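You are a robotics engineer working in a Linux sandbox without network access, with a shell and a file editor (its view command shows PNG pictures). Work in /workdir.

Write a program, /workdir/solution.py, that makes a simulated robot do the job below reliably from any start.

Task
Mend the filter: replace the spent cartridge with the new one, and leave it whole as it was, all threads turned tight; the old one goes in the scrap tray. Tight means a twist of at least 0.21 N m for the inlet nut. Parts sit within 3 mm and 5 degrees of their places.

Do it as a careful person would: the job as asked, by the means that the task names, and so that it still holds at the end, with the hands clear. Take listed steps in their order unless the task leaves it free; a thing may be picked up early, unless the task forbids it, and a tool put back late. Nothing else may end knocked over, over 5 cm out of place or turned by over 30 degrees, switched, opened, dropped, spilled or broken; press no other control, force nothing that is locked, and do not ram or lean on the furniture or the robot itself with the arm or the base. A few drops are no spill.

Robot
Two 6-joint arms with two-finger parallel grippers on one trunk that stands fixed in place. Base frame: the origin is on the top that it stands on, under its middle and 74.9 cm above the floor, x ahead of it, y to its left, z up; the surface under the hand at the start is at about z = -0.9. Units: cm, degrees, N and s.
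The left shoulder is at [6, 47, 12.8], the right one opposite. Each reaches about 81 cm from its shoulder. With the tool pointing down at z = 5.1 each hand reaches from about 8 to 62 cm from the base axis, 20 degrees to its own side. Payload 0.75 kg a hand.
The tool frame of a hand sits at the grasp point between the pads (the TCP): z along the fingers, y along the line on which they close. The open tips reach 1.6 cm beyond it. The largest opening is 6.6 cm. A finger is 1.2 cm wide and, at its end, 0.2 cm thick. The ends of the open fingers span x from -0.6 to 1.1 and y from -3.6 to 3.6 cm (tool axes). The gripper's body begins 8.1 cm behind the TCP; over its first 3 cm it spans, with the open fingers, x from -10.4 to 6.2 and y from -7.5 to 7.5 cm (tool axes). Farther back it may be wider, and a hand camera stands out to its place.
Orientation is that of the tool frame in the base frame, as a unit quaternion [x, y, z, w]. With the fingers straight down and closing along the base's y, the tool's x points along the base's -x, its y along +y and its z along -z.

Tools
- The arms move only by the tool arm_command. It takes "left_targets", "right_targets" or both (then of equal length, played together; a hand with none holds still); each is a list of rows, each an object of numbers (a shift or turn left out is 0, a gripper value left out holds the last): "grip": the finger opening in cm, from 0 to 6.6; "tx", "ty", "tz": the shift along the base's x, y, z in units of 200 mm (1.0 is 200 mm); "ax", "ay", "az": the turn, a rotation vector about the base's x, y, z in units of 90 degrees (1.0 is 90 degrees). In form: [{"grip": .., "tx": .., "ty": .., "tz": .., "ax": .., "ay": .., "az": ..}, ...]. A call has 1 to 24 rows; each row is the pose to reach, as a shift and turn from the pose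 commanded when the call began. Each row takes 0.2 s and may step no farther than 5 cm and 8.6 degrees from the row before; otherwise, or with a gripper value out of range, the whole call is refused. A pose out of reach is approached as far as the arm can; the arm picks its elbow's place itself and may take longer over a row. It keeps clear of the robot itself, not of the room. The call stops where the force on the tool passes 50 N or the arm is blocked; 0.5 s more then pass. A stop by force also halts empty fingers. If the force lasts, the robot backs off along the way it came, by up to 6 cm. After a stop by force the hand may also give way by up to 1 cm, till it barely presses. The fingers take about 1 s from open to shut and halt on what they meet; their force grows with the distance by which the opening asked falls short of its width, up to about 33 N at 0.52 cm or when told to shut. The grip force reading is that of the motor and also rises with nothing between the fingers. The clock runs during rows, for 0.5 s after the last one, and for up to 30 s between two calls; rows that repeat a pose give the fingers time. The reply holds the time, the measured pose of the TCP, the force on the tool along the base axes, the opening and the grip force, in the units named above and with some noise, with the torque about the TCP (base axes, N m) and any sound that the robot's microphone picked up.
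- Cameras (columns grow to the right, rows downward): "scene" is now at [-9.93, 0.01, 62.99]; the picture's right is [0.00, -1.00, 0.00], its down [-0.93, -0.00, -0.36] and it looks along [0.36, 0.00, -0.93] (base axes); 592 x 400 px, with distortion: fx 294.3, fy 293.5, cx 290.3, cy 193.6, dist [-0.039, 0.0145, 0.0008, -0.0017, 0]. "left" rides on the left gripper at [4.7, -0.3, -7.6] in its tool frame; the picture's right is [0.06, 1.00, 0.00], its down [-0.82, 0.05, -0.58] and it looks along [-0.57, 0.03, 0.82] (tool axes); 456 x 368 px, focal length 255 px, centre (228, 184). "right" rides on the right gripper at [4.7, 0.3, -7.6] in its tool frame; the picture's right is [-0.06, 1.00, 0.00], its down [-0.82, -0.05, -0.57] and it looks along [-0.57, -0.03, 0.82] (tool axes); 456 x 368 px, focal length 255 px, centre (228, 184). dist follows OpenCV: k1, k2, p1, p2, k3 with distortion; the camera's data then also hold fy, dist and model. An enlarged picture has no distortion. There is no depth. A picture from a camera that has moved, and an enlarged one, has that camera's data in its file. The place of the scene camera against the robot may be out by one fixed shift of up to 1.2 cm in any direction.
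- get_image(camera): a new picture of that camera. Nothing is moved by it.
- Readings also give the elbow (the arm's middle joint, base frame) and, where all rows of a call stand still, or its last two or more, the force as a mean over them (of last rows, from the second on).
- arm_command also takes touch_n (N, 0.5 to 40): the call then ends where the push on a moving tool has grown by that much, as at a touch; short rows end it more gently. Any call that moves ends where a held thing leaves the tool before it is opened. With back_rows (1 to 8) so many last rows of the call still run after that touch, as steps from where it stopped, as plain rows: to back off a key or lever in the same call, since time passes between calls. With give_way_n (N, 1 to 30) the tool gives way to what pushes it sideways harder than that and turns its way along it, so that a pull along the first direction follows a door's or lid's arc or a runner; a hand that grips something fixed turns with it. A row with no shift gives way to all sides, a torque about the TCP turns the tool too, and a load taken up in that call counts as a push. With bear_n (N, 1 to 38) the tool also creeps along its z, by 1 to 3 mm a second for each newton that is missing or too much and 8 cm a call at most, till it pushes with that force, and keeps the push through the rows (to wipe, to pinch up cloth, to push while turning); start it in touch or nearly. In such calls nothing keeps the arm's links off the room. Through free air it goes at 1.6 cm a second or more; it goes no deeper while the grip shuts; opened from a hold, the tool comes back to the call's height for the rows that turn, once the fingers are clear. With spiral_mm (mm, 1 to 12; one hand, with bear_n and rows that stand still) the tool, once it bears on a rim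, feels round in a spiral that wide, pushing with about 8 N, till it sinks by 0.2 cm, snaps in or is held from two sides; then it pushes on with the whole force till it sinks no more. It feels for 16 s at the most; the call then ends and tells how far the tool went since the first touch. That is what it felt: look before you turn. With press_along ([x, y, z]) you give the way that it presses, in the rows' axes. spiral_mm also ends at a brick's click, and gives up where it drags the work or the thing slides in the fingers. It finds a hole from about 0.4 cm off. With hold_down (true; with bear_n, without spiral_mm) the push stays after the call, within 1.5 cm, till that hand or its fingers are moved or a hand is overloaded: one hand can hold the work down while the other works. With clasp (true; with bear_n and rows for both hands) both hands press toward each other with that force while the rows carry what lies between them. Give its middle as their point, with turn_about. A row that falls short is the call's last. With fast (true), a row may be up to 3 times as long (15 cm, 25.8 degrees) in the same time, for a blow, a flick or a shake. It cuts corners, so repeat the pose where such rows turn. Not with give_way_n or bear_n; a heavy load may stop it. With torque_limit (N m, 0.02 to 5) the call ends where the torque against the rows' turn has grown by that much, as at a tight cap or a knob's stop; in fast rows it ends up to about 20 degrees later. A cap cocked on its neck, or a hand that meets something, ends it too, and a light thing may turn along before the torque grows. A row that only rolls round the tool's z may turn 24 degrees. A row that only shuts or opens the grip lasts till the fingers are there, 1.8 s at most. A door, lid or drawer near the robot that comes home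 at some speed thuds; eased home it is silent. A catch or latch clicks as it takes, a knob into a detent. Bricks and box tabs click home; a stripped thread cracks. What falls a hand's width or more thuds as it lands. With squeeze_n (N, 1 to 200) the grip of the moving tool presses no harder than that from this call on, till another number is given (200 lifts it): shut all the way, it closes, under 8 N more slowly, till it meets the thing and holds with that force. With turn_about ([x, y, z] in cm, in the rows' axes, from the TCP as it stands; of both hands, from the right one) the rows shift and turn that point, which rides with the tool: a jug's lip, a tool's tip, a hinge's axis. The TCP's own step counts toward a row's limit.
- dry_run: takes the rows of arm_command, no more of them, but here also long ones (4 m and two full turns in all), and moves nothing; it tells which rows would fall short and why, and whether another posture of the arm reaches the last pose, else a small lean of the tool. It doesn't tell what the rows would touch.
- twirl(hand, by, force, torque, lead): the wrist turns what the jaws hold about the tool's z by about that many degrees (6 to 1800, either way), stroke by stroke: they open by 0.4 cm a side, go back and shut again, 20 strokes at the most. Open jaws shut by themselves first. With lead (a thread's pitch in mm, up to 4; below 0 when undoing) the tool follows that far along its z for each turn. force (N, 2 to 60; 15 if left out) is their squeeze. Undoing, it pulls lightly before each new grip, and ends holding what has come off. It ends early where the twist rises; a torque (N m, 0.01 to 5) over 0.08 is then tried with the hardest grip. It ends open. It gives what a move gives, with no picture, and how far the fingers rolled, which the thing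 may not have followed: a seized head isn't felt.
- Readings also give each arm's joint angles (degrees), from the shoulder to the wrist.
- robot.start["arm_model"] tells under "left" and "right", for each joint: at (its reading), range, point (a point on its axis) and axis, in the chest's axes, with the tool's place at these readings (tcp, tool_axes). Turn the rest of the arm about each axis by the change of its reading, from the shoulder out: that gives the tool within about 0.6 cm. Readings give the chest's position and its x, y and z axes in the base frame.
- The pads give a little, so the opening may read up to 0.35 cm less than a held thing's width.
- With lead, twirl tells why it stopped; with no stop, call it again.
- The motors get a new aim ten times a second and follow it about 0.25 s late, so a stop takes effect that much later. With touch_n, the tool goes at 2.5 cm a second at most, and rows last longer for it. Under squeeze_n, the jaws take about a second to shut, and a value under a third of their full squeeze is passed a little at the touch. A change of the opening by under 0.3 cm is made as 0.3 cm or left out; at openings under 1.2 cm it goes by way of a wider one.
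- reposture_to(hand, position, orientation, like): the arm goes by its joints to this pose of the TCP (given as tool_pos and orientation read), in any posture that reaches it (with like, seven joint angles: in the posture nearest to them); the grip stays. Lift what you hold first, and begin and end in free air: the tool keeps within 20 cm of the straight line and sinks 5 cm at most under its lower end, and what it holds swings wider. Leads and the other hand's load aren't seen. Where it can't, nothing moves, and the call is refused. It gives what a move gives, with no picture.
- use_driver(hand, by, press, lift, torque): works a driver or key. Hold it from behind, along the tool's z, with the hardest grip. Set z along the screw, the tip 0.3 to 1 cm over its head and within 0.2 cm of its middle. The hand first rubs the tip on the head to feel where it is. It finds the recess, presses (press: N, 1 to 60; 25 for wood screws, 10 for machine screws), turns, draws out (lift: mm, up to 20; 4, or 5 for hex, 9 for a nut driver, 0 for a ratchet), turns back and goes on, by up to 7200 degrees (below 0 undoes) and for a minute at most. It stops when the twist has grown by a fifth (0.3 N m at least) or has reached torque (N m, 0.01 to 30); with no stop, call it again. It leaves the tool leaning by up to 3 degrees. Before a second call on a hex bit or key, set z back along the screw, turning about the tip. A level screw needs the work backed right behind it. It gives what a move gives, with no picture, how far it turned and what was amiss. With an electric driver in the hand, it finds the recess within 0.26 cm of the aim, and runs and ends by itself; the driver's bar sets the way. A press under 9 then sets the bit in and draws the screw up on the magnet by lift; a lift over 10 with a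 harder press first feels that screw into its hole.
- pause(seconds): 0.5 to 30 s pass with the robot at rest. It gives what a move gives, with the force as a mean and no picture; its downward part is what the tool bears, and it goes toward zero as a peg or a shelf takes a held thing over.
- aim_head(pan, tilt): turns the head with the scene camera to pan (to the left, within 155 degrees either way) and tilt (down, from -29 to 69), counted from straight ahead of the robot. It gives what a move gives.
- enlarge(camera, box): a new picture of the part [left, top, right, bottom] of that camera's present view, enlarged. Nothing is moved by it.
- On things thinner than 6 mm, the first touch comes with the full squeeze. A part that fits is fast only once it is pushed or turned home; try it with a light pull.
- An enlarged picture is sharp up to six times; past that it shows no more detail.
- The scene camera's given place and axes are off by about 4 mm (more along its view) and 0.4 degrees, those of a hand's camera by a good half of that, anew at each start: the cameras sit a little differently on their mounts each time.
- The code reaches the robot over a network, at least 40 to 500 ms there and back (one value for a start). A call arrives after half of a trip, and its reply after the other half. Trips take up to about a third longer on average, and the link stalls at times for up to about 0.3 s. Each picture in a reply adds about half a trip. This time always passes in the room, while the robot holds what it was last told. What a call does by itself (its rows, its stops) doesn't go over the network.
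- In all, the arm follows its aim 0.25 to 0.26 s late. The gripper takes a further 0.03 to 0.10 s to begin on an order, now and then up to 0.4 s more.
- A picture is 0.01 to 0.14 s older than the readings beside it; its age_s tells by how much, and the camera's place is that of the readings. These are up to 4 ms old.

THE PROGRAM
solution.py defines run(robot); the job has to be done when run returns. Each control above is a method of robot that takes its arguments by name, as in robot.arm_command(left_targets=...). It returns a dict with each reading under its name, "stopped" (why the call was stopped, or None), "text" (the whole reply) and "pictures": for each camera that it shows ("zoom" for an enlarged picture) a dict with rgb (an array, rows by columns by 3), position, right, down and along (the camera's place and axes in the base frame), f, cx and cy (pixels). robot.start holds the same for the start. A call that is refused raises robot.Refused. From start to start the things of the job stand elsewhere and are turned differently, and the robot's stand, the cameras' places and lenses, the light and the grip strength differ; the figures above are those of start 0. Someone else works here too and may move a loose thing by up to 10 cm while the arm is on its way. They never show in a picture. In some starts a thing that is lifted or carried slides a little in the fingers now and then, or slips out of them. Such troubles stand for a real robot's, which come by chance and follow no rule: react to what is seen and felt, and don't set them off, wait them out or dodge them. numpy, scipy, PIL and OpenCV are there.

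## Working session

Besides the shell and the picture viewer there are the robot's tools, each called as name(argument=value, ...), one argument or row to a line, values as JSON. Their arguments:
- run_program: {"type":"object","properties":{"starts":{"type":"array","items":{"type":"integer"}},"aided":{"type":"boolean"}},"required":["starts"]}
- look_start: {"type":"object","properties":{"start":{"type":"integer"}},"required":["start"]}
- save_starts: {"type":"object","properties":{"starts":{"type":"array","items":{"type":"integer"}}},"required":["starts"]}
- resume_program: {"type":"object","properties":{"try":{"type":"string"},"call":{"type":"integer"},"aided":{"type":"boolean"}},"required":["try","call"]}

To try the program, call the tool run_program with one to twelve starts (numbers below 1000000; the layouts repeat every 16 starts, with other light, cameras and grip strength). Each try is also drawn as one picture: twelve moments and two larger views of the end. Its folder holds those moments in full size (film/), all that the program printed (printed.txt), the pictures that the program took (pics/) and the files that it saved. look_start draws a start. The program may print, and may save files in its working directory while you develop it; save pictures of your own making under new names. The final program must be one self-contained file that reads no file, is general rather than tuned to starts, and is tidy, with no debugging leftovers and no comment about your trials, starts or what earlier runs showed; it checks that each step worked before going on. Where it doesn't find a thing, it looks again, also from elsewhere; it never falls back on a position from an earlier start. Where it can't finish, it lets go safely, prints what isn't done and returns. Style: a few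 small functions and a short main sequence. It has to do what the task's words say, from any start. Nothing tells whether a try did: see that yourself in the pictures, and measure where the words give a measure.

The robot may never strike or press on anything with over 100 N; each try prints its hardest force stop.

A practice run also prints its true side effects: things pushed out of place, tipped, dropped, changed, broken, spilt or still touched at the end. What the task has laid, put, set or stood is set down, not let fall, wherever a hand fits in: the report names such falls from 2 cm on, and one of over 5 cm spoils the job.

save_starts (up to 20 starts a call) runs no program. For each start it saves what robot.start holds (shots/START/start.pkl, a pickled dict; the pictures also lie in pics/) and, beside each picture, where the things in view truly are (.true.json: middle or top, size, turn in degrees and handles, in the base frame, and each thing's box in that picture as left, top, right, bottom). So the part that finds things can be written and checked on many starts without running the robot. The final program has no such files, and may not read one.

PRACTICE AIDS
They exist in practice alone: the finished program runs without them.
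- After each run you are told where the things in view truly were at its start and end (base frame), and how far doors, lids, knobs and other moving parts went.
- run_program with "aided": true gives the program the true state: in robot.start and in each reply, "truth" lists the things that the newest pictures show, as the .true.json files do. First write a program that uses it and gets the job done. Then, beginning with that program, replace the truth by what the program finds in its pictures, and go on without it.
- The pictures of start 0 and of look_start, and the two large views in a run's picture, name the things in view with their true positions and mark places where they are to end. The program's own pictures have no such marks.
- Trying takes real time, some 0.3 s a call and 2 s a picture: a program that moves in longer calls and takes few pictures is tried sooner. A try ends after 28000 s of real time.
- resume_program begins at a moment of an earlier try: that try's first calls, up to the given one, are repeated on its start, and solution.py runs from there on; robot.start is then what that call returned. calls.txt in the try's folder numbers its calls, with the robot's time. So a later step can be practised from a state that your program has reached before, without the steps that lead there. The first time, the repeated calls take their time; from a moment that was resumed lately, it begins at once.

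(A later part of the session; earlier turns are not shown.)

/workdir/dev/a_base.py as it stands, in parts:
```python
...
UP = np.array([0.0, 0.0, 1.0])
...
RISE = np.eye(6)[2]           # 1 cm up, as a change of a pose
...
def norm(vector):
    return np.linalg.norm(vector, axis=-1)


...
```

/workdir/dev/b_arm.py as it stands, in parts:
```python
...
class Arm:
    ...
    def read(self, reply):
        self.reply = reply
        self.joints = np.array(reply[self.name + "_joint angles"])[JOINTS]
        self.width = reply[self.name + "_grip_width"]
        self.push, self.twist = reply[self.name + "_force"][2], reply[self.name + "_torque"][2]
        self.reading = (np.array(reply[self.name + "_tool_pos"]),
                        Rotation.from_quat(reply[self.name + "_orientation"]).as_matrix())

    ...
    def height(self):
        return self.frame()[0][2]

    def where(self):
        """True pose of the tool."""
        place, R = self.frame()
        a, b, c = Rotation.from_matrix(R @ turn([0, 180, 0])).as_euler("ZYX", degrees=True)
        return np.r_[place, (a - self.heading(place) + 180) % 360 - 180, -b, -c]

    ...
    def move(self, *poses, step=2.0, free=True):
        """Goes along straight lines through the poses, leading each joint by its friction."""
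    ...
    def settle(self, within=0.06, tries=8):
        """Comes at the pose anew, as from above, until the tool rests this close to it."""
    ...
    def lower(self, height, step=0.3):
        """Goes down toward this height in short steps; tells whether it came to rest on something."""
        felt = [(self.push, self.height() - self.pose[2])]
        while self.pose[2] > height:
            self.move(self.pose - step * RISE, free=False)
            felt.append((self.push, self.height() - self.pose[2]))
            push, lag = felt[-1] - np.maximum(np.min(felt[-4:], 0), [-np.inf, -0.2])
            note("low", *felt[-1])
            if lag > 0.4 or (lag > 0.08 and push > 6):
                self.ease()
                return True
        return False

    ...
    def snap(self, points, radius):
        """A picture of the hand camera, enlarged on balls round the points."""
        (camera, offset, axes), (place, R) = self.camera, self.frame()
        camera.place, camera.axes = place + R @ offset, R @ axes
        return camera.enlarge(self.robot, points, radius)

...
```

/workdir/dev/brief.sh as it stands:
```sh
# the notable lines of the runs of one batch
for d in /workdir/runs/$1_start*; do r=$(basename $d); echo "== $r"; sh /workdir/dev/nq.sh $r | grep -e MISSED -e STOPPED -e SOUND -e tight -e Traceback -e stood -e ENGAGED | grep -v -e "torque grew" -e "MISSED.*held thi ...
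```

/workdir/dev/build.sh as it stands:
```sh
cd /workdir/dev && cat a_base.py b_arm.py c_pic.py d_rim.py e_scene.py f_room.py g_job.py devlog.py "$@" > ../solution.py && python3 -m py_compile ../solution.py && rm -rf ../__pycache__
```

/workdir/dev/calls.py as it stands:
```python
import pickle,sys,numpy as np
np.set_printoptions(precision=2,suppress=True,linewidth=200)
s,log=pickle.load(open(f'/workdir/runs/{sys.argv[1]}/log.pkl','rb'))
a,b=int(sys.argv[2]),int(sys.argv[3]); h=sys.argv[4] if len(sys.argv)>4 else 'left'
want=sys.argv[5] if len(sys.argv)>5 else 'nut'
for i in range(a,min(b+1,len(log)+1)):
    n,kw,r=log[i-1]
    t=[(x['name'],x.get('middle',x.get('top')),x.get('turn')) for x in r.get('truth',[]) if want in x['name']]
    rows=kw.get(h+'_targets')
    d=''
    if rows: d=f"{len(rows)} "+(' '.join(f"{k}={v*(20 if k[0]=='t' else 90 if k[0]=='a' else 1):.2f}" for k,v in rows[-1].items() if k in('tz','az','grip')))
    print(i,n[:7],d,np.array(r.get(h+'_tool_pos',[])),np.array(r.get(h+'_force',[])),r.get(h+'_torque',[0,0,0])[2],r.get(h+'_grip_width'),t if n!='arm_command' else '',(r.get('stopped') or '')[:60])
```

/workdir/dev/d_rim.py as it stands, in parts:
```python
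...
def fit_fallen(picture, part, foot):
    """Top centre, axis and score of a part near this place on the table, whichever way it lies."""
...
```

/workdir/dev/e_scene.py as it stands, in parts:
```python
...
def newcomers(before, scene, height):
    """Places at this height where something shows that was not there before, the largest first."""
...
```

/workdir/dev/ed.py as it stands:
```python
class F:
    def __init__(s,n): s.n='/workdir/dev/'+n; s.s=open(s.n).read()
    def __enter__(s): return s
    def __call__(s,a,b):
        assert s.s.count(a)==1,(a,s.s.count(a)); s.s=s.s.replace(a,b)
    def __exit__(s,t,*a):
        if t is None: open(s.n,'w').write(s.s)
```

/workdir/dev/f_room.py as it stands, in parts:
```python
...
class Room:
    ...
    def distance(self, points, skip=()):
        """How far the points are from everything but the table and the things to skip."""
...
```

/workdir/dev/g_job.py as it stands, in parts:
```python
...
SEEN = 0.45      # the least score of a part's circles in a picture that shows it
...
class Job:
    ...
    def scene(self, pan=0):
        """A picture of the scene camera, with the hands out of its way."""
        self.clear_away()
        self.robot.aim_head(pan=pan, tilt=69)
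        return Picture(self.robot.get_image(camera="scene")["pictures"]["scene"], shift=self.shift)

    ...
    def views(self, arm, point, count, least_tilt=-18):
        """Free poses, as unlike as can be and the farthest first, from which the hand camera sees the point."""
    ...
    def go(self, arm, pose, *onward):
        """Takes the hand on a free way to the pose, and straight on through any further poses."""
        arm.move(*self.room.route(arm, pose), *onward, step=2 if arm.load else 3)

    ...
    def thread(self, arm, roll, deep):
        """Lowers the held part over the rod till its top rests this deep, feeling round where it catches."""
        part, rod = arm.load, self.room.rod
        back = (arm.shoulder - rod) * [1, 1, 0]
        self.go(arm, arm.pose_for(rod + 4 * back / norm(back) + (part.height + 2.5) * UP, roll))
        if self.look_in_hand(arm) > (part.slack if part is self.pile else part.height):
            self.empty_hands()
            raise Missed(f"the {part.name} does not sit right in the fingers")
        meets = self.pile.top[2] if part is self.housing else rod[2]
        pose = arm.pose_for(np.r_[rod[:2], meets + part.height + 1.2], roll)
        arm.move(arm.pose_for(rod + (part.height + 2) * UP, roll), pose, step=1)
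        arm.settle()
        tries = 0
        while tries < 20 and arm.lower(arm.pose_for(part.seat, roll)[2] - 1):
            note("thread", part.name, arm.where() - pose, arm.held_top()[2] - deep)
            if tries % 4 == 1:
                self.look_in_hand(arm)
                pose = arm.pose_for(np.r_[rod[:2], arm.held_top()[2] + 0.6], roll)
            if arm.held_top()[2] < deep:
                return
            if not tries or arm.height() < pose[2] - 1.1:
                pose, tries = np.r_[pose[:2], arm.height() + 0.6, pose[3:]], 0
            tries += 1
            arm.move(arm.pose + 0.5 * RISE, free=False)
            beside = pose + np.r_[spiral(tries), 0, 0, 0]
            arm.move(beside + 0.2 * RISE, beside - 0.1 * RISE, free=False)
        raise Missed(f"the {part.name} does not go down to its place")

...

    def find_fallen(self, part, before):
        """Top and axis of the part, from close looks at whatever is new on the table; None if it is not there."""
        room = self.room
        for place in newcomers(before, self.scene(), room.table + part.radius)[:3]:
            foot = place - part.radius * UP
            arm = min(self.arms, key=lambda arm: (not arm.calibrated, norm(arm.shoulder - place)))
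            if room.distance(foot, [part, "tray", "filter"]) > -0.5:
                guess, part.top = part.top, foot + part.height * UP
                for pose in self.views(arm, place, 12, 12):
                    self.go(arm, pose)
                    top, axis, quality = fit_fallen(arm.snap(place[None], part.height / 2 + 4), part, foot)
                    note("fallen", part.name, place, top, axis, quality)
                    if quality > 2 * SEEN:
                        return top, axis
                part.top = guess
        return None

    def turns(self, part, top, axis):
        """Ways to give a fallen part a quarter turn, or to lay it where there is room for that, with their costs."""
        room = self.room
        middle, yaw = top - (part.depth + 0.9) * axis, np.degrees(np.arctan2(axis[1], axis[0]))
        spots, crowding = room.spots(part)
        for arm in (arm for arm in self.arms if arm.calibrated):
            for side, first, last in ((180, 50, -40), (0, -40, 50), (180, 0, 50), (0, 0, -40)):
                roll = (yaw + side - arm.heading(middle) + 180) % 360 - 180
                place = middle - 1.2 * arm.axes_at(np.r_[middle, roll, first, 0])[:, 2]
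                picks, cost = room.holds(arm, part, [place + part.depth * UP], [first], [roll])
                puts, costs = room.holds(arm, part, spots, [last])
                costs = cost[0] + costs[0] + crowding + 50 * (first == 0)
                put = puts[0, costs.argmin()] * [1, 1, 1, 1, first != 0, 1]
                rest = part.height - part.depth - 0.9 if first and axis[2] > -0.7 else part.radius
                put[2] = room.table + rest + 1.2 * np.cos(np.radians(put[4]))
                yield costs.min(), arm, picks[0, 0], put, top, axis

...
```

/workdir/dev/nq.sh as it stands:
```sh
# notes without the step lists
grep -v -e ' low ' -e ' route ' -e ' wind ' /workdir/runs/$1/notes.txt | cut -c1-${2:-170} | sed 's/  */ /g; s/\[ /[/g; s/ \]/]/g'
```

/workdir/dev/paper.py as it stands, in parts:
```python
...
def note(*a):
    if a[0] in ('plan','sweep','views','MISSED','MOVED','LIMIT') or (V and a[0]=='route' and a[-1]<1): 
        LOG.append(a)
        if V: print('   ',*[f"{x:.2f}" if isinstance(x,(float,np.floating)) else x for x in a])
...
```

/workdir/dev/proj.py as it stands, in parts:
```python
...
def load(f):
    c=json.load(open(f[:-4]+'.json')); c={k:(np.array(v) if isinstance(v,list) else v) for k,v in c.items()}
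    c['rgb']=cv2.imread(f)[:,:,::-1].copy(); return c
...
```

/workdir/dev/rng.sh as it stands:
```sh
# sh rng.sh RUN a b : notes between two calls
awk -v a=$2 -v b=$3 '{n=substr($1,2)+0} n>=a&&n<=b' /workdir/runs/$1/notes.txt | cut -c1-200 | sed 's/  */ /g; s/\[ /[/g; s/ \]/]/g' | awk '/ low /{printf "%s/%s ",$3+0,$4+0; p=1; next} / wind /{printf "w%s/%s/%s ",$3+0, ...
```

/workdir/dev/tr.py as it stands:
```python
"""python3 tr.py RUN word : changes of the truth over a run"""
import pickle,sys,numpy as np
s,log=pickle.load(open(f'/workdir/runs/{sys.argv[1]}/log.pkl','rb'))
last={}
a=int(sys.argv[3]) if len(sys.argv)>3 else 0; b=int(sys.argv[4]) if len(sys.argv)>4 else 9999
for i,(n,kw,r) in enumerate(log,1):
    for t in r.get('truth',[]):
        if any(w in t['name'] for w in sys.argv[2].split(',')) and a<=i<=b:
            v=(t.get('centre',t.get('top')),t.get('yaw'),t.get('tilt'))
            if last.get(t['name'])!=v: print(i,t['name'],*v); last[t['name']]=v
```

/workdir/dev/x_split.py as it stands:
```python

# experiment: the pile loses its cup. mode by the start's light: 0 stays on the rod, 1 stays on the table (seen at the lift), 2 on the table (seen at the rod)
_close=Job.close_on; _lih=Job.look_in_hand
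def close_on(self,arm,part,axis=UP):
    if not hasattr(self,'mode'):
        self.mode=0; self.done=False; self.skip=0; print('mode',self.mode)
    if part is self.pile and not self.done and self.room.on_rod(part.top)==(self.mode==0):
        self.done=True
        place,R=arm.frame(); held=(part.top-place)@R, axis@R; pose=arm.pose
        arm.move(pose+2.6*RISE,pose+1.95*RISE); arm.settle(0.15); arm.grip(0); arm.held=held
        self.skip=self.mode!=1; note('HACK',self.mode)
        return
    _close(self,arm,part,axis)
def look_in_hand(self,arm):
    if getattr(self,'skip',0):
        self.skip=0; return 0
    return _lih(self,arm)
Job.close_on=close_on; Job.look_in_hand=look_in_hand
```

run_program(
  starts=[217,240,241,242,243,244],
  aided=true,
)

```text
start 217: the program ran to its end; ended at 1424 s after 783 calls; force stops 0; side effects: none; picture: runs/057_start217/film.png
truly, at the start (base frame, cm): new cartridge middle [5.6, -9.0, 0.9], turned -131.0 degrees; filter housing middle [8.6, 4.4, 7.5], turned -93.0 degrees; inlet nut middle [8.6, 4.4, 13.3], turned 14.0 degrees; scrap top [1.7, -23.3, -0.5], turned -102.0 degrees; leaflet middle [24.5, -1.5, 11.6], turned -100.0 degrees; scrap tray middle [1.7, -23.3, 0.7], turned -102.0 degrees
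truly, at the end (base frame, cm): filter housing middle [8.6, 4.5, 7.5], turned -108.0 degrees; inlet nut middle [8.6, 4.4, 13.2], turned -56.0 degrees; spent cartridge middle [1.3, -22.7, 1.3], turned -32.0 degrees; scrap top [1.7, -23.1, -0.5], turned -102.0 degrees
mode 0
The filter is mended.

start 240: the program ran to its end; ended at 1163 s after 743 calls; force stops 1, the hardest at 50 N; side effects: none; picture: runs/057_start240/film.png
truly, at the start (base frame, cm): new cartridge middle [9.6, -3.0, 0.9], turned 155.0 degrees; filter housing middle [9.9, 11.0, 7.5], turned -100.0 degrees; inlet nut middle [9.9, 11.0, 13.3], turned -94.0 degrees; scrap top [1.1, -23.0, -0.5], turned -100.0 degrees; leaflet middle [32.3, -2.2, 13.2], turned -84.0 degrees
truly, at the end (base frame, cm): filter housing middle [9.9, 11.1, 7.5], turned 79.0 degrees; inlet nut middle [9.9, 11.0, 13.2], turned 49.0 degrees; spent cartridge middle [0.9, -22.5, 1.3], turned -130.0 degrees; scrap top [1.1, -22.9, -0.5], turned -100.0 degrees
mode 0
The filter is mended.

start 241: the program ran to its end; ended at 688 s after 431 calls; force stops 0; side effects: sf beads is still touched; sf spent is still touched; picture: runs/057_start241/film.png
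truly, at the start (base frame, cm): new cartridge middle [8.6, -9.6, 1.2], turned -152.0 degrees; filter housing middle [17.4, 9.0, 7.8], turned -94.0 degrees; inlet nut middle [17.4, 9.0, 13.7], turned 126.0 degrees; scrap top [12.1, -25.8, -0.2], turned -94.0 degrees; leaflet middle [44.8, 6.5, 13.4], turned -114.0 degrees; scrap tray middle [12.1, -25.8, 1.1], turned -94.0 degrees
truly, at the end (base frame, cm): outlet screen middle [17.3, 9.0, 3.8], turned -94.0 degrees; new cartridge middle [8.6, -9.6, 1.2], turned -152.0 degrees; mineral bead cup middle [27.2, -42.3, 33.5], turned -156.0 degrees; sediment pad middle [14.0, 24.2, 0.0], turned -90.0 degrees; inlet screen middle [14.0, 24.3, 1.0], turned -90.0 degrees; filter housing middle [26.2, 22.5, 3.9], turned -72.0 degrees; inlet nut middle [4.1, 18.0, 0.6], turned 12.0 degrees; spent cartridge middle [25.9, -42.6, 31.1], turned -154.0 degrees; scrap top [12.1, -25.7, -0.2], turned -94.0 degrees; scrap tray middle [12.1, -25.7, 1.1], turned -94.0 degrees
mode 0
Stopped, as the spent cartridge did not come to stand where it should. Not done: spent cartridge put in the scrap tray; new cartridge fitted to the filter; pile of rings fitted to the filter; housing fitted to the filter; inlet nut fitted to the filter.
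While letting go, the spent cartridge did not come to stand where it should.

start 242: the program ran to its end; ended at 1170 s after 691 calls; force stops 0; side effects: none; picture: runs/057_start242/film.png
truly, at the start (base frame, cm): new cartridge middle [9.3, -7.4, 1.3], turned -179.0 degrees; filter housing middle [12.4, 10.3, 8.2], turned -90.0 degrees; inlet nut middle [12.4, 10.3, 14.2], turned -90.0 degrees; scrap top [9.2, -24.6, -0.2], turned -90.0 degrees; leaflet middle [33.6, 14.0, 13.4], turned -75.0 degrees; scrap tray middle [9.2, -24.6, 1.2], turned -90.0 degrees
truly, at the end (base frame, cm): filter housing middle [12.4, 10.3, 8.2], turned -90.0 degrees; inlet nut middle [12.4, 10.3, 14.2], turned 142.0 degrees; spent cartridge middle [8.8, -24.8, 1.7], turned -166.0 degrees; scrap top [9.3, -24.5, -0.2], turned -90.0 degrees; leaflet middle [33.6, 14.0, 13.4], turned -75.0 degrees; scrap tray middle [9.3, -24.5, 1.2], turned -90.0 degrees
mode 0
The filter is mended.

start 243: the program ran to its end; ended at 1124 s after 701 calls; force stops 0; side effects: none; picture: runs/057_start243/film.png
truly, at the start (base frame, cm): new cartridge middle [16.7, -8.2, 1.0], turned 142.0 degrees; filter housing middle [14.4, 8.7, 7.7], turned -99.0 degrees; inlet nut middle [14.4, 8.7, 13.5], turned 56.0 degrees; scrap top [5.8, -25.4, -0.5], turned -99.0 degrees; leaflet middle [44.2, 17.0, 11.6], turned -104.0 degrees; scrap tray middle [5.8, -25.4, 0.8], turned -99.0 degrees
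truly, at the end (base frame, cm): filter housing middle [14.5, 8.7, 7.7], turned -101.0 degrees; inlet nut middle [14.4, 8.7, 13.4], turned 111.0 degrees; spent cartridge middle [5.8, -25.2, 1.3], turned -134.0 degrees; scrap top [5.8, -25.2, -0.5], turned -99.0 degrees; leaflet middle [44.2, 17.0, 11.6], turned -104.0 degrees; scrap tray middle [5.8, -25.2, 0.8], turned -99.0 degrees
mode 0
The filter is mended.

start 244: the program ran to its end; ended at 1391 s after 745 calls; force stops 0; side effects: none; picture: runs/057_start244/film.png
truly, at the start (base frame, cm): new cartridge middle [8.3, -9.4, 1.8], turned 59.0 degrees; filter housing middle [10.7, 9.0, 8.7], turned -96.0 degrees; inlet nut middle [10.7, 9.0, 14.9], turned -139.0 degrees; scrap top [4.3, -25.5, 0.4], turned -96.0 degrees; leaflet middle [35.3, -0.8, 13.3], turned -84.0 degrees; scrap tray middle [4.3, -25.5, 1.8], turned -96.0 degrees
truly, at the end (base frame, cm): filter housing middle [10.7, 9.0, 8.7], turned -8.0 degrees; inlet nut middle [10.7, 9.0, 14.6], turned 108.0 degrees; spent cartridge middle [4.6, -24.3, 2.2], turned -118.0 degrees; scrap top [4.3, -25.5, 0.4], turned -96.0 degrees; scrap tray middle [4.3, -25.5, 1.8], turned -96.0 degrees
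mode 0
The filter is mended.
```

```bash
cd /workdir/dev; sh brief.sh 057; sh nq.sh 057_start241 | grep -v -e ' view ' -e 'spot inlet' -e 'spot housing' -e 'spot new' -e 'spot pile'| sed -n '/HACK/,$p' | head -50; sh nq.sh 057_start240 | grep -B8 -A8 STOPPED.*force
```

```text
== 057_start217
[225] MISSED the pile of rings has lost the bead cup
[774] tight [0.36 0.38 0.29 0.24 0.28 0.43 0.52]
== 057_start240
[189] MISSED the pile of rings has lost the bead cup
[584] STOPPED  3 (left hand): the force on the tool passed its limit at 50 N (the readings are from after the stop)
[584] MISSED the left hand did not get there ( 3 (left hand): the force on the tool passed its limit at 50 N (the readings are fro
[734] tight [0.45]
== 057_start241
[170] MISSED the pile of rings has lost the bead cup
[258] MISSED the spent cartridge did not come to stand where it should
[275] MISSED the spent cartridge did not come to stand where it should
[294] MISSED the spent cartridge did not come to stand where it should
[313] MISSED the spent cartridge did not come to stand where it should
[332] MISSED the spent cartridge did not come to stand where it should
[350] MISSED the spent cartridge did not come to stand where it should
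[369] MISSED the spent cartridge did not come to stand where it should
== 057_start242
[200] MISSED the pile of rings has lost the bead cup
[682] tight [0.17 0.31 0.44 0.5]
== 057_start243
[201] MISSED the pile of rings has lost the bead cup
[692] tight [0.17 0.15 0.35 0.46]
== 057_start244
[208] MISSED the pile of rings has lost the bead cup
[736] tight [0.33 0.4 0.46]
[150] HACK 0
[154] in hand pile of rings [0.02 0.02 1.86] [0.19 0.07 0.] 1.29 [0.04] 4.01
[166] down pile of rings [-0.02 -0.01 -1.9 -0.05 0.1 -0.27]
[170] look pile of rings [13.96 24.04 1.08] [-0.02 0.05 -0.03] 1.56
[170] MISSED the pile of rings has lost the bead cup
[189] views 598 5.81
[191] fallen bead cup [13.33 22.45 1.22] [13.99 23.99 1.06] [0. -0.01 1.] 1.62
[198] views 584 5.85
[200] fallen pile of rings [13.29 22.45 1.22] [14. 24. 1.02] [-0.01 -0. 1.] 1.61
[209] spot bead cup 1.20 [13.98 23.86 0.18] [-0.02 -0.13 -0.88] 0.36
[210] spot bead cup 11 [13.76 23.67 0.68] [-0.23 -0.33 -0.34] 0.37
[210] plan spent cartridge [8.16 inf 9.68 1.94] right [16.9 8.49 6.48 0. 12. 0.] [11.58 -25.31 2.16 -45. 12. 0.] True
[210] views 352 4.44
[237] calibrate right [-0.19 0.56 0.62 1.87 -0.99 -1.2 0.07 0.03 0.15 0.16 0.22 0.14 16.97 9.15 9.08 0.99] 
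 [0.81 1.67 0.34 0.69 0.37 1.23 0.36 0.14 1.15 1.36 1.44]
[240] look spent cartridge [17. 9.18 9.05] [0.03 0.03 -0.03] 0.88
[242] grasp spent cartridge [-0.1 -0. -0.16 -0.06 0.03 0.09] 4.03 4.18
[247] in hand spent cartridge [0.05 0.07 -0.17] [-0.58 -0.77 0.13] 1.30 [0.63] 4.03
[258] MISSED the spent cartridge did not come to stand where it should
[268] spot bead cup 1.20 [13.98 23.87 0.16] [-0.01 -0.12 -0.9] 0.36
[269] spot bead cup 11 [13.74 23.65 0.73] [-0.25 -0.34 -0.28] 0.38
[272] in hand spent cartridge [-0.08 -0.03 0.05] [-1.21 0.21 0.29] 1.26 [0.67] 4.03
[275] MISSED the spent cartridge did not come to stand where it should
[286] spot bead cup 1.20 [13.99 23.88 0.13] [0. -0.11 -0.94] 0.36
[287] spot bead cup 11 [13.73 23.64 0.76] [-0.26 -0.35 -0.25] 0.38
[290] in hand spent cartridge [-0.04 0.01 -0.02] [-1.72 -0.76 0.47] 1.25 [0.62] 4.01
[294] MISSED the spent cartridge did not come to stand where it should
[305] spot bead cup 1.20 [13.97 23.86 0.19] [-0.02 -0.13 -0.87] 0.36
[306] spot bead cup 11 [13.7 23.61 0.85] [-0.29 -0.39 -0.17] 0.38
[309] in hand spent cartridge [-0.07 0.02 0.05] [-1.45 -0.09 0.43] 1.22 [0.48] 4.01
[313] MISSED the spent cartridge did not come to stand where it should
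[324] spot bead cup 1.20 [13.98 23.87 0.16] [-0.01 -0.12 -0.91] 0.36
[325] spot bead cup 11 [13.74 23.65 0.72] [-0.25 -0.34 -0.29] 0.38
[328] in hand spent cartridge [-0.06 0.02 -0.03] [-1.46 -0.67 0.5] 1.20 [0.32] 4.01
[332] MISSED the spent cartridge did not come to stand where it should
[343] spot bead cup 1.20 [13.97 23.86 0.2] [-0.02 -0.13 -0.86] 0.36
[344] spot bead cup 11 [13.76 23.66 0.69] [-0.24 -0.33 -0.33] 0.37
[347] in hand spent cartridge [-0. -0.04 -0.05] [-2.4 0.22 0.87] 1.13 [0.45] 4.01
[350] MISSED the spent cartridge did not come to stand where it should
[361] spot bead cup 1.20 [13.97 23.86 0.2] [-0.03 -0.14 -0.86] 0.36
[362] spot bead cup 11 [13.75 23.66 0.71] [-0.24 -0.33 -0.3] 0.37
[365] in hand spent cartridge [-0.1 0.05 -0.03] [-2.08 0.05 0.86] 1.11 [0.4] 4.01
[369] MISSED the spent cartridge did not come to stand where it should
[380] spot bead cup 1.20 [13.98 23.86 0.18] [-0.02 -0.13 -0.88] 0.36
[381] spot bead cup 11 [13.76 23.67 0.68] [-0.23 -0.32 -0.34] 0.38
[384] in hand spent cartridge [-0.03 -0. 0.08] [-2.15 0.38 0.99] 1.08 [0.41] 3.99
[387] MISSED the spent cartridge did not come to stand where it should
[398] spot bead cup 1.20 [13.99 23.88 0.13] [0. -0.11 -0.93] 0.36
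[399] spot bead cup 11 [13.74 23.65 0.72] [-0.25 -0.34 -0.3] 0.37
[402] in hand spent cartridge [-0.12 0.01 0.] [-1.51 0.22 0.76] 1.01 [0.3] 3.99
[565] spot inlet nut 1.20 [3.98 25.88 1.39] [0.05 -0. -0.26] 1.08
[566] spot spent cartridge 1.20 [0.42 -22.61 2.28] [-0.07 -0.15 -0.67] 1.29
[566] plan inlet nut [6.87 0.13] left [3.93 25.88 1.2 0. 0. 0.] [9.08 10.81 14.18 0. 0. 0.] True
[568] look inlet nut [3.92 25.85 1.7] [-0.01 -0.03 0.05] 1.35
[570] grasp inlet nut [0. 0.08 0.03 -0.01 -0.13 -0.06] 2.79 2.98
[572] in hand inlet nut [-0.01 0.03 0.] [-0.23 1.45 0.02] 1.18 [1.08] 2.79
[573] sweep -150.00 150.00 7.31 6.72
[576] in hand inlet nut [-0.02 -0.04 0.06] [0.38 -1.55 -0.02] 1.16 [0.94] 2.79
[584] STOPPED stopped in row 3 (left hand): the force on the tool passed its limit at 50 N (the readings are from after the stop); the commanded pose is now the measured 
[584] MISSED the left hand did not get there (stopped in row 3 (left hand): the force on the tool passed its limit at 50 N (the readings are from after the stop); the com
[590] spot spent cartridge 1.20 [0.42 -22.61 2.29] [-0.07 -0.15 -0.66] 1.29
[592] in hand inlet nut [-0.5 -0. 0.3] [-7.75 0.38 0.51] 0.93 [1.] 2.79
[600] down inlet nut [0.04 -0.11 -0.27 -0.12 -0.06 0.05]
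[604] look inlet nut [4.1 26.21 1.69] [0.06 0.32 0.19] 1.25
[608] spot inlet nut 1.20 [4.04 26.02 1.8] [-0.06 -0.19 0.11] 1.09
[608] plan inlet nut [8.9 0.85] left [4.1 26.21 1.24 0. 0. 0.] [9.08 10.81 14.18 0. 0. 0.] True
[610] look inlet nut [4.07 26.18 1.68] [-0.03 -0.03 -0.01] 1.31
```

```bash
cd /workdir/dev; sh rng.sh 057_start240 573 586; python3 calls.py 057_start240 576 586 left; python3 tr.py 057_start240 nut 570 594; echo; sh nq.sh 046_start2003 2>/dev/null | head -3; grep -n -i "force on the tool passed" ../runs/046_start2003/calls.txt | head
```

```text
[573] sweep -150.00 150.00 7.31 6.72
[576] in hand inlet nut [-0.02 -0.04 0.06] [0.38 -1.55 -0.02] 1.16 [0.94] 2.79
2.7/-0.02 3.9/0.03 3.9/0.11 1.7/0.09 
[584] STOPPED stopped in row 3 (left hand): the force on the tool passed its limit at 50 N (the readings are from after the stop); the commanded pose is now the measured one
[584] MISSED the left hand did not get there (stopped in row 3 (left hand): the force on the tool passed its limit at 50 N (the readings are from after the stop); the commanded pose is now the measure
[585] route [7.71 13.73 6.74] [-5.06 -7.62 -3.64] 1.90 1.90 1.90
576 enlarge  [] [] 0 None [('inlet nut', None, None)] 
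577 arm_com 8 tz=-1.15 az=-0.92 [ 9.8  10.29 16.68] [-0.1 -0.9  3.5] 0.02 2.79  
578 arm_com 5 tz=-0.03 az=-0.22 [ 9.95 10.45 16.61] [ 1.  -0.7  4.1] 0.01 2.79  
579 arm_com 5 tz=0.02 az=-0.22 [ 9.87 10.44 16.56] [ 0.4 -1.1  4.4] -0.01 2.79  
580 arm_com 3 tz=-0.25 az=0.14 [ 9.81 10.34 16.32] [0.2 0.3 2.7] -0.04 2.79  
581 arm_com 3 tz=-0.30 az=-0.02 [ 9.78 10.32 16.07] [0.1 0.7 3.9] -0.01 2.79  
582 arm_com 3 tz=-0.30 az=-0.02 [ 9.76 10.3  15.85] [-0.1 -0.6  3.9] -0.06 2.79  
583 arm_com 3 tz=-0.30 az=-0.02 [ 9.76 10.26 15.53] [ 0.5 -1.   1.7] -0.03 2.79  
584 arm_com 3 tz=-0.30 az=-0.02 [ 9.85 10.4  15.19] [-0.5 -1.5  0.2] 0.0 2.79  stopped in row 3 (left hand): the force on the tool passed i
585 arm_com 5 tz=3.92 az=0.02 [ 9.53 10.03 17.98] [ 0.1 -1.4 -5. ] -0.02 2.79  
586 arm_com 24 tz=8.89 az=-43.38 [20.05 29.63 27.72] [ 0.  -1.8 -4. ] 0.02 2.79  
570 inlet nut [4.7, 26.1, 0.3] 100.0 0
571 inlet nut [4.6, 26.1, 3.5] 100.0 1
573 inlet nut [4.6, 26.1, 5.3] 100.0 0
574 inlet nut [8.9, 16.8, 14.4] -126.0 1
575 inlet nut [9.8, 14.9, 16.3] -99.0 2
577 inlet nut [9.9, 10.8, 15.5] -99.0 1
578 inlet nut [10.0, 11.0, 15.5] -99.0 1
579 inlet nut [9.9, 11.0, 15.4] -100.0 1
580 inlet nut [9.9, 10.9, 15.2] -100.0 1
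581 inlet nut [9.8, 10.9, 14.9] -100.0 1
582 inlet nut [9.8, 10.9, 14.7] -100.0 1
583 inlet nut [9.8, 10.9, 14.4] -100.0 1
584 inlet nut [10.0, 11.1, 14.1] -100.0 8
585 inlet nut [9.6, 10.7, 16.9] -100.0 8
586 inlet nut [20.0, 29.8, 26.6] -143.0 10
587 inlet nut [27.6, 42.2, 32.6] -177.0 11
592 inlet nut [4.6, 26.0, 6.1] 101.0 11
593 inlet nut [4.8, 26.6, 1.9] 101.0 3
594 inlet nut [4.8, 26.5, 1.5] 101.0 3
```

```bash
cd /workdir/dev; cat calls.py tr.py; ls ../runs | wc -l; cat > t23.py <<'E'
import glob,pickle,re,numpy as np
np.set_printoptions(precision=2,suppress=True,linewidth=200)
out=[]
for d in sorted(glob.glob('../runs/04[5]_*')+glob.glob('../runs/05[3-7]_*')):
    try: notes=open(d+'/notes.txt').read().split('\n')
    except: continue
    st,log=pickle.load(open(d+'/log.pkl','rb'))
    # first 'low' after the last 'sweep' + 'in hand inlet nut'
    for i,l in enumerate(notes):
        if 'in hand inlet nut' in l and any('sweep' in x for x in notes[max(0,i-3):i]):
            j=i+1
            while ' low ' not in notes[j]: j+=1
            c=int(notes[j].split(']')[0][1:]); k=j
            while ' low ' in notes[k+1]: k+=1
            e=int(notes[k].split(']')[0][1:])
            h=[x for x in log[c-1][1] if 'targets' in x][0].split('_')[0]
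            P=np.array([log[n-1][2][h+'_tool_pos'] for n in range(c-1,e+1)])
            F=np.array([log[n-1][2][h+'_force'] for n in range(c-1,e+1)])
            dd=np.linalg.norm((P-P[0])[:,:2],axis=1)
            out.append(dd[min(4,len(dd)-1)])
            print(d[8:],dd[1:], np.abs(F).max())
print(np.percentile(out,[50,75,90,100]))
E
python3 t23.py
```

```text
import pickle,sys,numpy as np
np.set_printoptions(precision=2,suppress=True,linewidth=200)
s,log=pickle.load(open(f'/workdir/runs/{sys.argv[1]}/log.pkl','rb'))
a,b=int(sys.argv[2]),int(sys.argv[3]); h=sys.argv[4] if len(sys.argv)>4 else 'left'
want=sys.argv[5] if len(sys.argv)>5 else 'nut'
for i in range(a,min(b+1,len(log)+1)):
    n,kw,r=log[i-1]
    t=[(x['name'],x.get('middle',x.get('top')),x.get('turn')) for x in r.get('truth',[]) if want in x['name']]
    rows=kw.get(h+'_targets')
    d=''
    if rows: d=f"{len(rows)} "+(' '.join(f"{k}={v*(20 if k[0]=='t' else 90 if k[0]=='a' else 1):.2f}" for k,v in rows[-1].items() if k in('tz','az','grip')))
    print(i,n[:7],d,np.array(r.get(h+'_tool_pos',[])),np.array(r.get(h+'_force',[])),r.get(h+'_torque',[0,0,0])[2],r.get(h+'_grip_width'),t if n!='arm_command' else '',(r.get('stopped') or '')[:60])
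"""python3 tr.py RUN word : changes of the truth over a run"""
import pickle,sys,numpy as np
s,log=pickle.load(open(f'/workdir/runs/{sys.argv[1]}/log.pkl','rb'))
last={}
a=int(sys.argv[3]) if len(sys.argv)>3 else 0; b=int(sys.argv[4]) if len(sys.argv)>4 else 9999
for i,(n,kw,r) in enumerate(log,1):
    for t in r.get('truth',[]):
        if any(w in t['name'] for w in sys.argv[2].split(',')) and a<=i<=b:
            v=(t.get('centre',t.get('top')),t.get('yaw'),t.get('tilt'))
            if last.get(t['name'])!=v: print(i,t['name'],*v); last[t['name']]=v
218
045_start151 [0.12 0.19 0.19 0.04 0.05] 15.8
045_start157 [0.19 0.2  0.19 0.22] 8.8
045_start158 [0.05 0.05 0.03 0.07 0.07] 17.5
045_start159 [0.08 0.07 0.07 0.04 0.01] 11.2
045_start160 [0.15 0.14 0.15 0.15 0.1  0.14] 17.6
045_start161 [0.04 0.07 0.08 0.06 0.07 0.07] 14.7
045_start162 [0.08 0.1  0.13 0.03 0.03] 15.6
045_start163 [0.09 0.08 0.13 0.11 0.07] 11.7
045_start164 [0.11 0.11 0.13 0.15 0.09] 15.0
045_start165 [0.   0.02 0.02 0.04 0.03 0.03 0.03] 19.1
045_start166 [0.09 0.02 0.02 0.01 0.06] 11.9
045_start167 [0.08 0.09 0.07 0.09 0.09] 10.1
053_start168 [0.04 0.04 0.01 0.08 0.07] 14.6
053_start169 [0.06 0.08 0.14 0.18 0.04] 10.1
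053_start170 [0.22 0.25 0.24 0.14 0.14] 14.6
053_start171 [0.08 0.09 0.09 0.1  0.1 ] 16.3
053_start172 [0.07 0.09 0.07 0.03 0.03] 14.7
053_start173 [0.08 0.06 0.03 0.04 0.02 0.03] 16.5
053_start174 [0.04 0.08 0.1  0.08 0.09 0.09] 18.6
053_start175 [0.12 0.18 0.23 0.24 0.21 0.01] 10.2
053_start188 [0.11 0.19 0.22 0.06] 12.4
053_start189 [0.09 0.1  0.16 0.13 0.12 0.09] 11.0
053_start190 [0.06 0.01 0.14 0.09 0.1 ] 14.3
053_start191 [0.02 0.06 0.1  0.09 0.1 ] 10.4
054_start192 [0.02 0.03 0.06 0.04 0.07] 12.0
054_start193 [0.13 0.14 0.13 0.14 0.15 0.02] 14.4
054_start195 [0.04 0.07 0.06 0.09 0.04] 7.6
054_start196 [0.07 0.04 0.08 0.06 0.05] 13.6
054_start197 [0.02 0.08 0.05 0.02 0.06] 11.4
054_start198 [0.11 0.12 0.14 0.12 0.07 0.07] 11.7
054_start199 [0.08 0.12 0.11 0.04 0.04] 15.8
054_start200 [0.04 0.04 0.02 0.05 0.04] 11.6
054_start201 [0.14 0.14 0.14 0.14 0.05 0.05] 16.1
054_start202 [0.02 0.04 0.05 0.04 0.04] 16.9
054_start203 [0.08 0.13 0.17 0.13 0.12] 16.3
055_start204 [0.08 0.08 0.02 0.06] 11.4
055_start205 [0.06 0.01 0.02 0.06 0.06 0.06] 16.0
055_start206 [0.05 0.08 0.1  0.07 0.1 ] 13.4
055_start207 [0.06 0.06 0.06 0.05 0.09] 13.5
055_start208 [0.04 0.01 0.07 0.07 0.07 0.05] 11.7
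055_start209 [0.05 0.06 0.06 0.03 0.04 0.04] 17.0
055_start210 [0.06 0.12 0.09 0.02 0.04] 14.5
055_start211 [0.07 0.11 0.11 0.13 0.07] 10.3
055_start212 [0.08 0.12 0.11 0.1  0.12] 14.6
055_start213 [0.09 0.13 0.09 0.15 0.12 0.12] 14.7
055_start214 [0.06 0.06 0.07 0.08 0.09 0.09] 17.2
055_start215 [0.14 0.16 0.16 0.06] 11.2
056_start216 [0.06 0.06 0.07 0.09 0.06 0.06] 16.3
056_start218 [0.18 0.17 0.17 0.08 0.08] 13.5
056_start220 [0.14 0.14 0.11 0.11 0.11] 15.6
056_start221 [0.05 0.08 0.09 0.03 0.01] 13.9
056_start222 [0.07 0.16] 7.5
056_start224 [0.11 0.1  0.12 0.13 0.09 0.09] 17.0
056_start228 [0.05 0.04 0.04 0.09 0.11 0.11] 18.2
056_start236 [0.2  0.21 0.21 0.14] 12.9
057_start217 [0.08 0.1  0.1  0.1  0.05 0.05] 15.8
057_start240 [0.12 0.15 0.18 0.21] 4.4
057_start240 [0.06 0.06 0.01 0.04 0.02 0.02] 16.7
057_start242 [0.06 0.1  0.06 0.02 0.02] 17.6
057_start243 [0.06 0.08 0.14 0.15 0.11 0.11] 17.7
057_start244 [0.12 0.15 0.21 0.18 0.11 0.12] 16.1
[0.08 0.13 0.15 0.24]
```

```bash
cd /workdir/dev; PYTHONPATH=. python3 - <<'E'
from ed import F
src=open('g_job.py').read()
a=src.index('    def find_fallen('); b=src.index('    def turns(')
new='''    def inspect(self, part, place):
        """Top and axis of the part, if close looks show it at this place, standing or lying."""
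        arm = min(self.arms, key=lambda arm: (not arm.calibrated, norm(arm.shoulder - place)))
        foot = place - part.radius * UP
        guess, part.top = part.top, foot + part.height * UP
        for pose in self.views(arm, place, 12, 12):
            self.go(arm, pose)
            top, axis, quality = fit_fallen(arm.snap(place[None], part.height / 2 + 4), part, foot)
            note("fallen", part.name, place, top, axis, quality)
            if quality > 2 * SEEN:
                if self.room.distance(top - axis, [part, "tray", "filter"]) < 0:
                    break      # it is another part
                return top, axis
        part.top = guess
        return None

    def find_fallen(self, part, before):
        """Inspects whatever is new on the table since the picture from before."""
        places = newcomers(before, self.scene(), self.room.table + part.radius)[:3]
        finds = (self.inspect(part, place) for place in places if self.room.distance(place, [part, "tray"]) > -1)
        return next(filter(None, finds), None)

'''
open('g_job.py','w').write(src[:a]+new+src[b:])
with F('g_job.py') as rep:
    rep('''        arm.settle()
        tries = 0
''','''        arm.settle()
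        for _ in range(3):      # steps in free air, from which the arm learns how it lags on the way down
            arm.move(arm.pose - 0.25 * RISE)
            note("low", arm.push, arm.height() - arm.pose[2], norm((arm.where() - arm.pose)[:2]))
        tries = 0
''')
    rep("meets + part.height + 1.2]","meets + part.height + 1.4]")
with F('b_arm.py') as rep:
    rep('note("low", *felt[-1])','note("low", *felt[-1], norm((self.where() - self.pose)[:2]))')
E
sh build.sh x_split.py
cat > t24.py <<'E'
import glob,sys,numpy as np
np.set_printoptions(precision=2,suppress=True,linewidth=200)
for name in ('inlet nut','housing','pile','new cart'):
  out=[]
  for d in sorted(sum([glob.glob(f'../runs/{r}_*') for r in sys.argv[1:]],[])):
    notes=[l for l in open(d+'/notes.txt').read().split('\n') if ' route ' not in l]
    for i,l in enumerate(notes):
        if 'in hand '+name in l and ' low ' in notes[i+1]:
            k=i+1
            while ' low ' in notes[k]: k+=1
            if ' thread ' in notes[k] or 'STOPPED' in notes[k]:
                v=[float(x.split()[-1]) for x in notes[i+1:k]][:7]
                if len(v)>=6: out.append(v[:6])
                if name=='inlet nut': print(d[8:],v)
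  print(name,len(out),np.mean(out,0),np.max(out,0))
E
```

```text
(no output)
```

run_program(
  starts=[240,241,236,170,175,157,245,246,247,248],
  aided=true,
)

```text
start 240: the program ran to its end; ended at 1068 s after 690 calls; force stops 0; side effects: none; picture: runs/058_start240/film.png
truly, at the start (base frame, cm): new cartridge middle [9.6, -3.0, 0.9], turned 155.0 degrees; filter housing middle [9.9, 11.0, 7.5], turned -100.0 degrees; inlet nut middle [9.9, 11.0, 13.3], turned -94.0 degrees; scrap top [1.1, -23.0, -0.5], turned -100.0 degrees; leaflet middle [32.3, -2.2, 13.2], turned -84.0 degrees
truly, at the end (base frame, cm): filter housing middle [9.9, 11.0, 7.5], turned -100.0 degrees; inlet nut middle [9.9, 11.0, 13.2], turned 53.0 degrees; spent cartridge middle [0.9, -22.7, 1.3], turned -128.0 degrees; scrap top [1.1, -23.0, -0.5], turned -100.0 degrees
mode 0
The filter is mended.

start 241: the program ran to its end; ended at 1108 s after 670 calls; force stops 0; side effects: none; picture: runs/058_start241/film.png
truly, at the start (base frame, cm): new cartridge middle [8.6, -9.6, 1.2], turned -152.0 degrees; filter housing middle [17.4, 9.0, 7.8], turned -94.0 degrees; inlet nut middle [17.4, 9.0, 13.7], turned 126.0 degrees; scrap top [12.1, -25.8, -0.2], turned -94.0 degrees; leaflet middle [44.8, 6.5, 13.4], turned -114.0 degrees; scrap tray middle [12.1, -25.8, 1.1], turned -94.0 degrees
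truly, at the end (base frame, cm): filter housing middle [17.3, 8.9, 7.8], turned -94.0 degrees; inlet nut middle [17.4, 9.0, 13.4], turned -162.0 degrees; spent cartridge middle [11.8, -25.4, 1.6], turned -140.0 degrees; scrap top [12.1, -25.6, -0.2], turned -94.0 degrees; scrap tray middle [12.1, -25.6, 1.1], turned -94.0 degrees
mode 0
The filter is mended.

start 236: the program ran to its end; ended at 1383 s after 928 calls; force stops 0; side effects: none; picture: runs/058_start236/film.png
truly, at the start (base frame, cm): new cartridge middle [-4.9, -14.2, 0.9], turned 50.0 degrees; filter housing middle [5.1, 9.0, 7.7], turned -93.0 degrees; inlet nut middle [5.1, 9.0, 13.5], turned -93.0 degrees; scrap top [0.4, -25.8, -0.5], turned -93.0 degrees; leaflet middle [24.5, 9.2, 12.8], turned -102.0 degrees; scrap tray middle [0.4, -25.8, 0.8], turned -93.0 degrees
truly, at the end (base frame, cm): filter housing middle [5.2, 9.0, 7.7], turned -92.0 degrees; inlet nut middle [5.1, 9.0, 13.5], turned -67.0 degrees; spent cartridge middle [1.0, -25.1, 1.3], turned -126.0 degrees; scrap top [0.4, -25.8, -0.5], turned -93.0 degrees; leaflet middle [24.5, 9.2, 12.8], turned -102.0 degrees
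mode 0
The filter is mended.

start 170: the program ran to its end; ended at 1351 s after 813 calls; force stops 0; side effects: none; picture: runs/058_start170/film.png
truly, at the start (base frame, cm): new cartridge middle [11.0, 4.1, 1.1], turned 127.0 degrees; filter housing middle [20.3, 10.6, 7.7], turned -96.0 degrees; inlet nut middle [20.3, 10.6, 13.4], turned 51.0 degrees; scrap top [7.6, -17.1, -0.2], turned 76.0 degrees; leaflet middle [39.9, -4.1, 12.5], turned -98.0 degrees
truly, at the end (base frame, cm): filter housing middle [20.2, 10.6, 7.7], turned -127.0 degrees; inlet nut middle [20.3, 10.6, 13.3], turned -35.0 degrees; spent cartridge middle [7.3, -16.4, 1.5], turned -81.0 degrees; scrap top [7.6, -17.1, -0.2], turned 76.0 degrees
mode 0
The filter is mended.

start 175: the program ran to its end; ended at 1159 s after 683 calls; force stops 0; side effects: none; picture: runs/058_start175/film.png
truly, at the start (base frame, cm): new cartridge middle [24.9, 11.4, 1.3], turned 72.0 degrees; filter housing middle [14.9, 10.0, 8.0], turned -101.0 degrees; inlet nut middle [14.9, 10.0, 13.7], turned -101.0 degrees; scrap top [5.3, -23.8, -0.1], turned -101.0 degrees; leaflet middle [42.1, -2.1, 12.4], turned -114.0 degrees; scrap tray middle [5.3, -23.8, 1.2], turned -101.0 degrees
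truly, at the end (base frame, cm): new cartridge middle [14.9, 10.0, 6.2], turned -2.0 degrees; filter housing middle [14.9, 10.0, 8.0], turned -101.0 degrees; inlet nut middle [14.9, 10.0, 13.7], turned -65.0 degrees; spent cartridge middle [5.0, -23.9, 1.7], turned -120.0 degrees; scrap top [5.3, -23.7, -0.1], turned -101.0 degrees; scrap tray middle [5.3, -23.7, 1.2], turned -101.0 degrees
mode 0
The filter is mended.

start 157: the program ran to its end; ended at 1151 s after 746 calls; force stops 0; side effects: none; picture: runs/058_start157/film.png
truly, at the start (base frame, cm): new cartridge middle [21.3, -5.0, 1.2], turned -69.0 degrees; filter housing middle [13.2, 5.4, 7.8], turned -102.0 degrees; inlet nut middle [13.2, 5.4, 13.5], turned -5.0 degrees; scrap top [2.9, -28.1, -0.1], turned -102.0 degrees; leaflet middle [45.1, -2.5, 12.3], turned -102.0 degrees; scrap tray middle [2.9, -28.1, 1.2], turned -102.0 degrees
truly, at the end (base frame, cm): filter housing middle [13.2, 5.5, 7.8], turned -104.0 degrees; inlet nut middle [13.2, 5.4, 13.5], turned -13.0 degrees; spent cartridge middle [3.2, -27.9, 1.6], turned -85.0 degrees; scrap top [2.9, -28.1, -0.1], turned -102.0 degrees; scrap tray middle [2.9, -28.1, 1.2], turned -102.0 degrees
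mode 0
The filter is mended.

start 245: the program ran to its end; ended at 1455 s after 708 calls; force stops 0; side effects: none; picture: runs/058_start245/film.png
truly, at the start (base frame, cm): new cartridge middle [27.8, 7.3, 0.9], turned -83.0 degrees; filter housing middle [19.8, 11.9, 7.6], turned -93.0 degrees; inlet nut middle [19.8, 11.9, 13.7], turned 64.0 degrees; scrap top [15.2, -22.9, -0.6], turned -93.0 degrees; leaflet middle [43.9, -2.3, 11.5], turned -89.0 degrees; scrap tray middle [15.2, -22.9, 0.7], turned -93.0 degrees
truly, at the end (base frame, cm): new cartridge middle [19.8, 11.9, 5.8], turned -106.0 degrees; filter housing middle [19.8, 11.9, 7.6], turned -94.0 degrees; inlet nut middle [19.8, 11.9, 13.5], turned -49.0 degrees; spent cartridge middle [13.7, -23.0, 1.3], turned -141.0 degrees; scrap top [15.2, -22.9, -0.6], turned -93.0 degrees; scrap tray middle [15.2, -22.9, 0.7], turned -93.0 degrees
mode 0
The filter is mended.

start 246: the program ran to its end; ended at 1313 s after 744 calls; force stops 0; side effects: none; picture: runs/058_start246/film.png
truly, at the start (base frame, cm): new cartridge middle [12.8, -8.5, 1.2], turned -123.0 degrees; filter housing middle [12.6, 12.6, 8.2], turned -100.0 degrees; inlet nut middle [12.6, 12.6, 14.5], turned -37.0 degrees; scrap top [3.7, -21.4, -0.3], turned -100.0 degrees; leaflet middle [39.3, 14.1, 12.4], turned -118.0 degrees
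truly, at the end (base frame, cm): filter housing middle [12.6, 12.6, 8.2], turned -101.0 degrees; inlet nut middle [12.6, 12.6, 14.2], turned -41.0 degrees; spent cartridge middle [3.5, -20.9, 1.6], turned -136.0 degrees; scrap top [3.7, -21.4, -0.3], turned -100.0 degrees; leaflet middle [39.3, 14.1, 12.4], turned -118.0 degrees; scrap tray middle [3.7, -21.4, 1.0], turned -100.0 degrees
mode 0
The filter is mended.

start 247: the program ran to its end; ended at 1138 s after 725 calls; force stops 0; side effects: none; picture: runs/058_start247/film.png
truly, at the start (base frame, cm): new cartridge middle [23.7, 7.1, 1.7], turned -136.0 degrees; filter housing middle [13.4, 8.3, 8.6], turned -78.0 degrees; inlet nut middle [13.4, 8.3, 14.6], turned 46.0 degrees; scrap top [22.2, -12.8, 0.3], turned -163.0 degrees; leaflet middle [45.1, 18.4, 13.7], turned -73.0 degrees; scrap tray middle [22.2, -12.8, 1.5], turned -163.0 degrees
truly, at the end (base frame, cm): filter housing middle [13.4, 8.4, 8.6], turned -71.0 degrees; inlet nut middle [13.4, 8.3, 14.5], turned -8.0 degrees; spent cartridge middle [21.5, -12.6, 2.1], turned -95.0 degrees; scrap top [22.2, -12.7, 0.3], turned -163.0 degrees; leaflet middle [45.1, 18.4, 13.7], turned -73.0 degrees; scrap tray middle [22.2, -12.7, 1.5], turned -163.0 degrees
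mode 0
The filter is mended.

start 248: the program ran to its end; ended at 1185 s after 709 calls; force stops 0; side effects: none; picture: runs/058_start248/film.png
truly, at the start (base frame, cm): new cartridge middle [17.5, 6.9, 1.8], turned -60.0 degrees; filter housing middle [13.8, -11.4, 8.8], turned 100.0 degrees; inlet nut middle [13.8, -11.4, 14.8], turned 40.0 degrees; scrap top [10.4, 23.6, 0.4], turned 100.0 degrees; scrap tray middle [10.4, 23.6, 1.7], turned 100.0 degrees
truly, at the end (base frame, cm): filter housing middle [13.7, -11.4, 8.8], turned -149.0 degrees; inlet nut middle [13.8, -11.4, 14.7], turned -79.0 degrees; spent cartridge middle [9.8, 23.0, 2.2], turned 58.0 degrees; scrap top [10.4, 23.5, 0.4], turned 100.0 degrees; scrap tray middle [10.4, 23.5, 1.7], turned 100.0 degrees
mode 0
The filter is mended.
```

```bash
cd /workdir/dev; sh brief.sh 058 | grep -v "lost the bead"; python3 t24.py 058
```

```text
== 058_start157
[737] tight [0.15 0.25 0.28 0.37 0.41 0.47]
== 058_start170
[322] MISSED the spent cartridge did not come to stand where it should
[804] tight [0.41 0.49]
== 058_start175
[674] tight [0.23 0.41 0.53]
== 058_start236
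[919] tight [0.33 0.48]
== 058_start240
[681] tight [0.55]
== 058_start241
[661] tight [0.58]
== 058_start245
[699] tight [0.61]
== 058_start246
[735] tight [0.08 0.16 0.33 0.32 0.42 0.46]
== 058_start247
[716] tight [0.2 0.32 0.43 0.52]
== 058_start248
[700] tight [0.53]
058_start157 [0.1, 0.11, 0.1, 0.04, 0.06, 0.04, 0.04]
058_start170 [0.07, 0.14, 0.18, 0.17, 0.2, 0.02, 0.02]
058_start175 [0.03, 0.06, 0.07, 0.09, 0.06, 0.07]
058_start236 [0.07, 0.06, 0.09, 0.09, 0.08, 0.04]
058_start240 [0.07, 0.06, 0.09, 0.05, 0.01, 0.02, 0.03]
058_start241 [0.1, 0.09, 0.03, 0.03, 0.06, 0.03, 0.03]
058_start245 [0.04, 0.09, 0.12, 0.08, 0.05, 0.04, 0.03]
058_start246 [0.07, 0.05, 0.07, 0.08, 0.09, 0.07, 0.03]
058_start247 [0.04, 0.07, 0.03, 0.0, 0.02, 0.05]
058_start248 [0.04, 0.05, 0.06, 0.04, 0.06, 0.05, 0.06]
inlet nut 10 [0.06 0.08 0.08 0.07 0.07 0.04] [0.1  0.14 0.18 0.17 0.2  0.07]
housing 10 [0.05 0.07 0.08 0.06 0.06 0.07] [0.09 0.19 0.18 0.12 0.17 0.15]
pile 10 [0.08 0.08 0.08 0.08 0.07 0.06] [0.17 0.12 0.13 0.15 0.12 0.11]
new cart 10 [0.05 0.07 0.08 0.06 0.06 0.06] [0.1  0.13 0.16 0.1  0.12 0.12]
```

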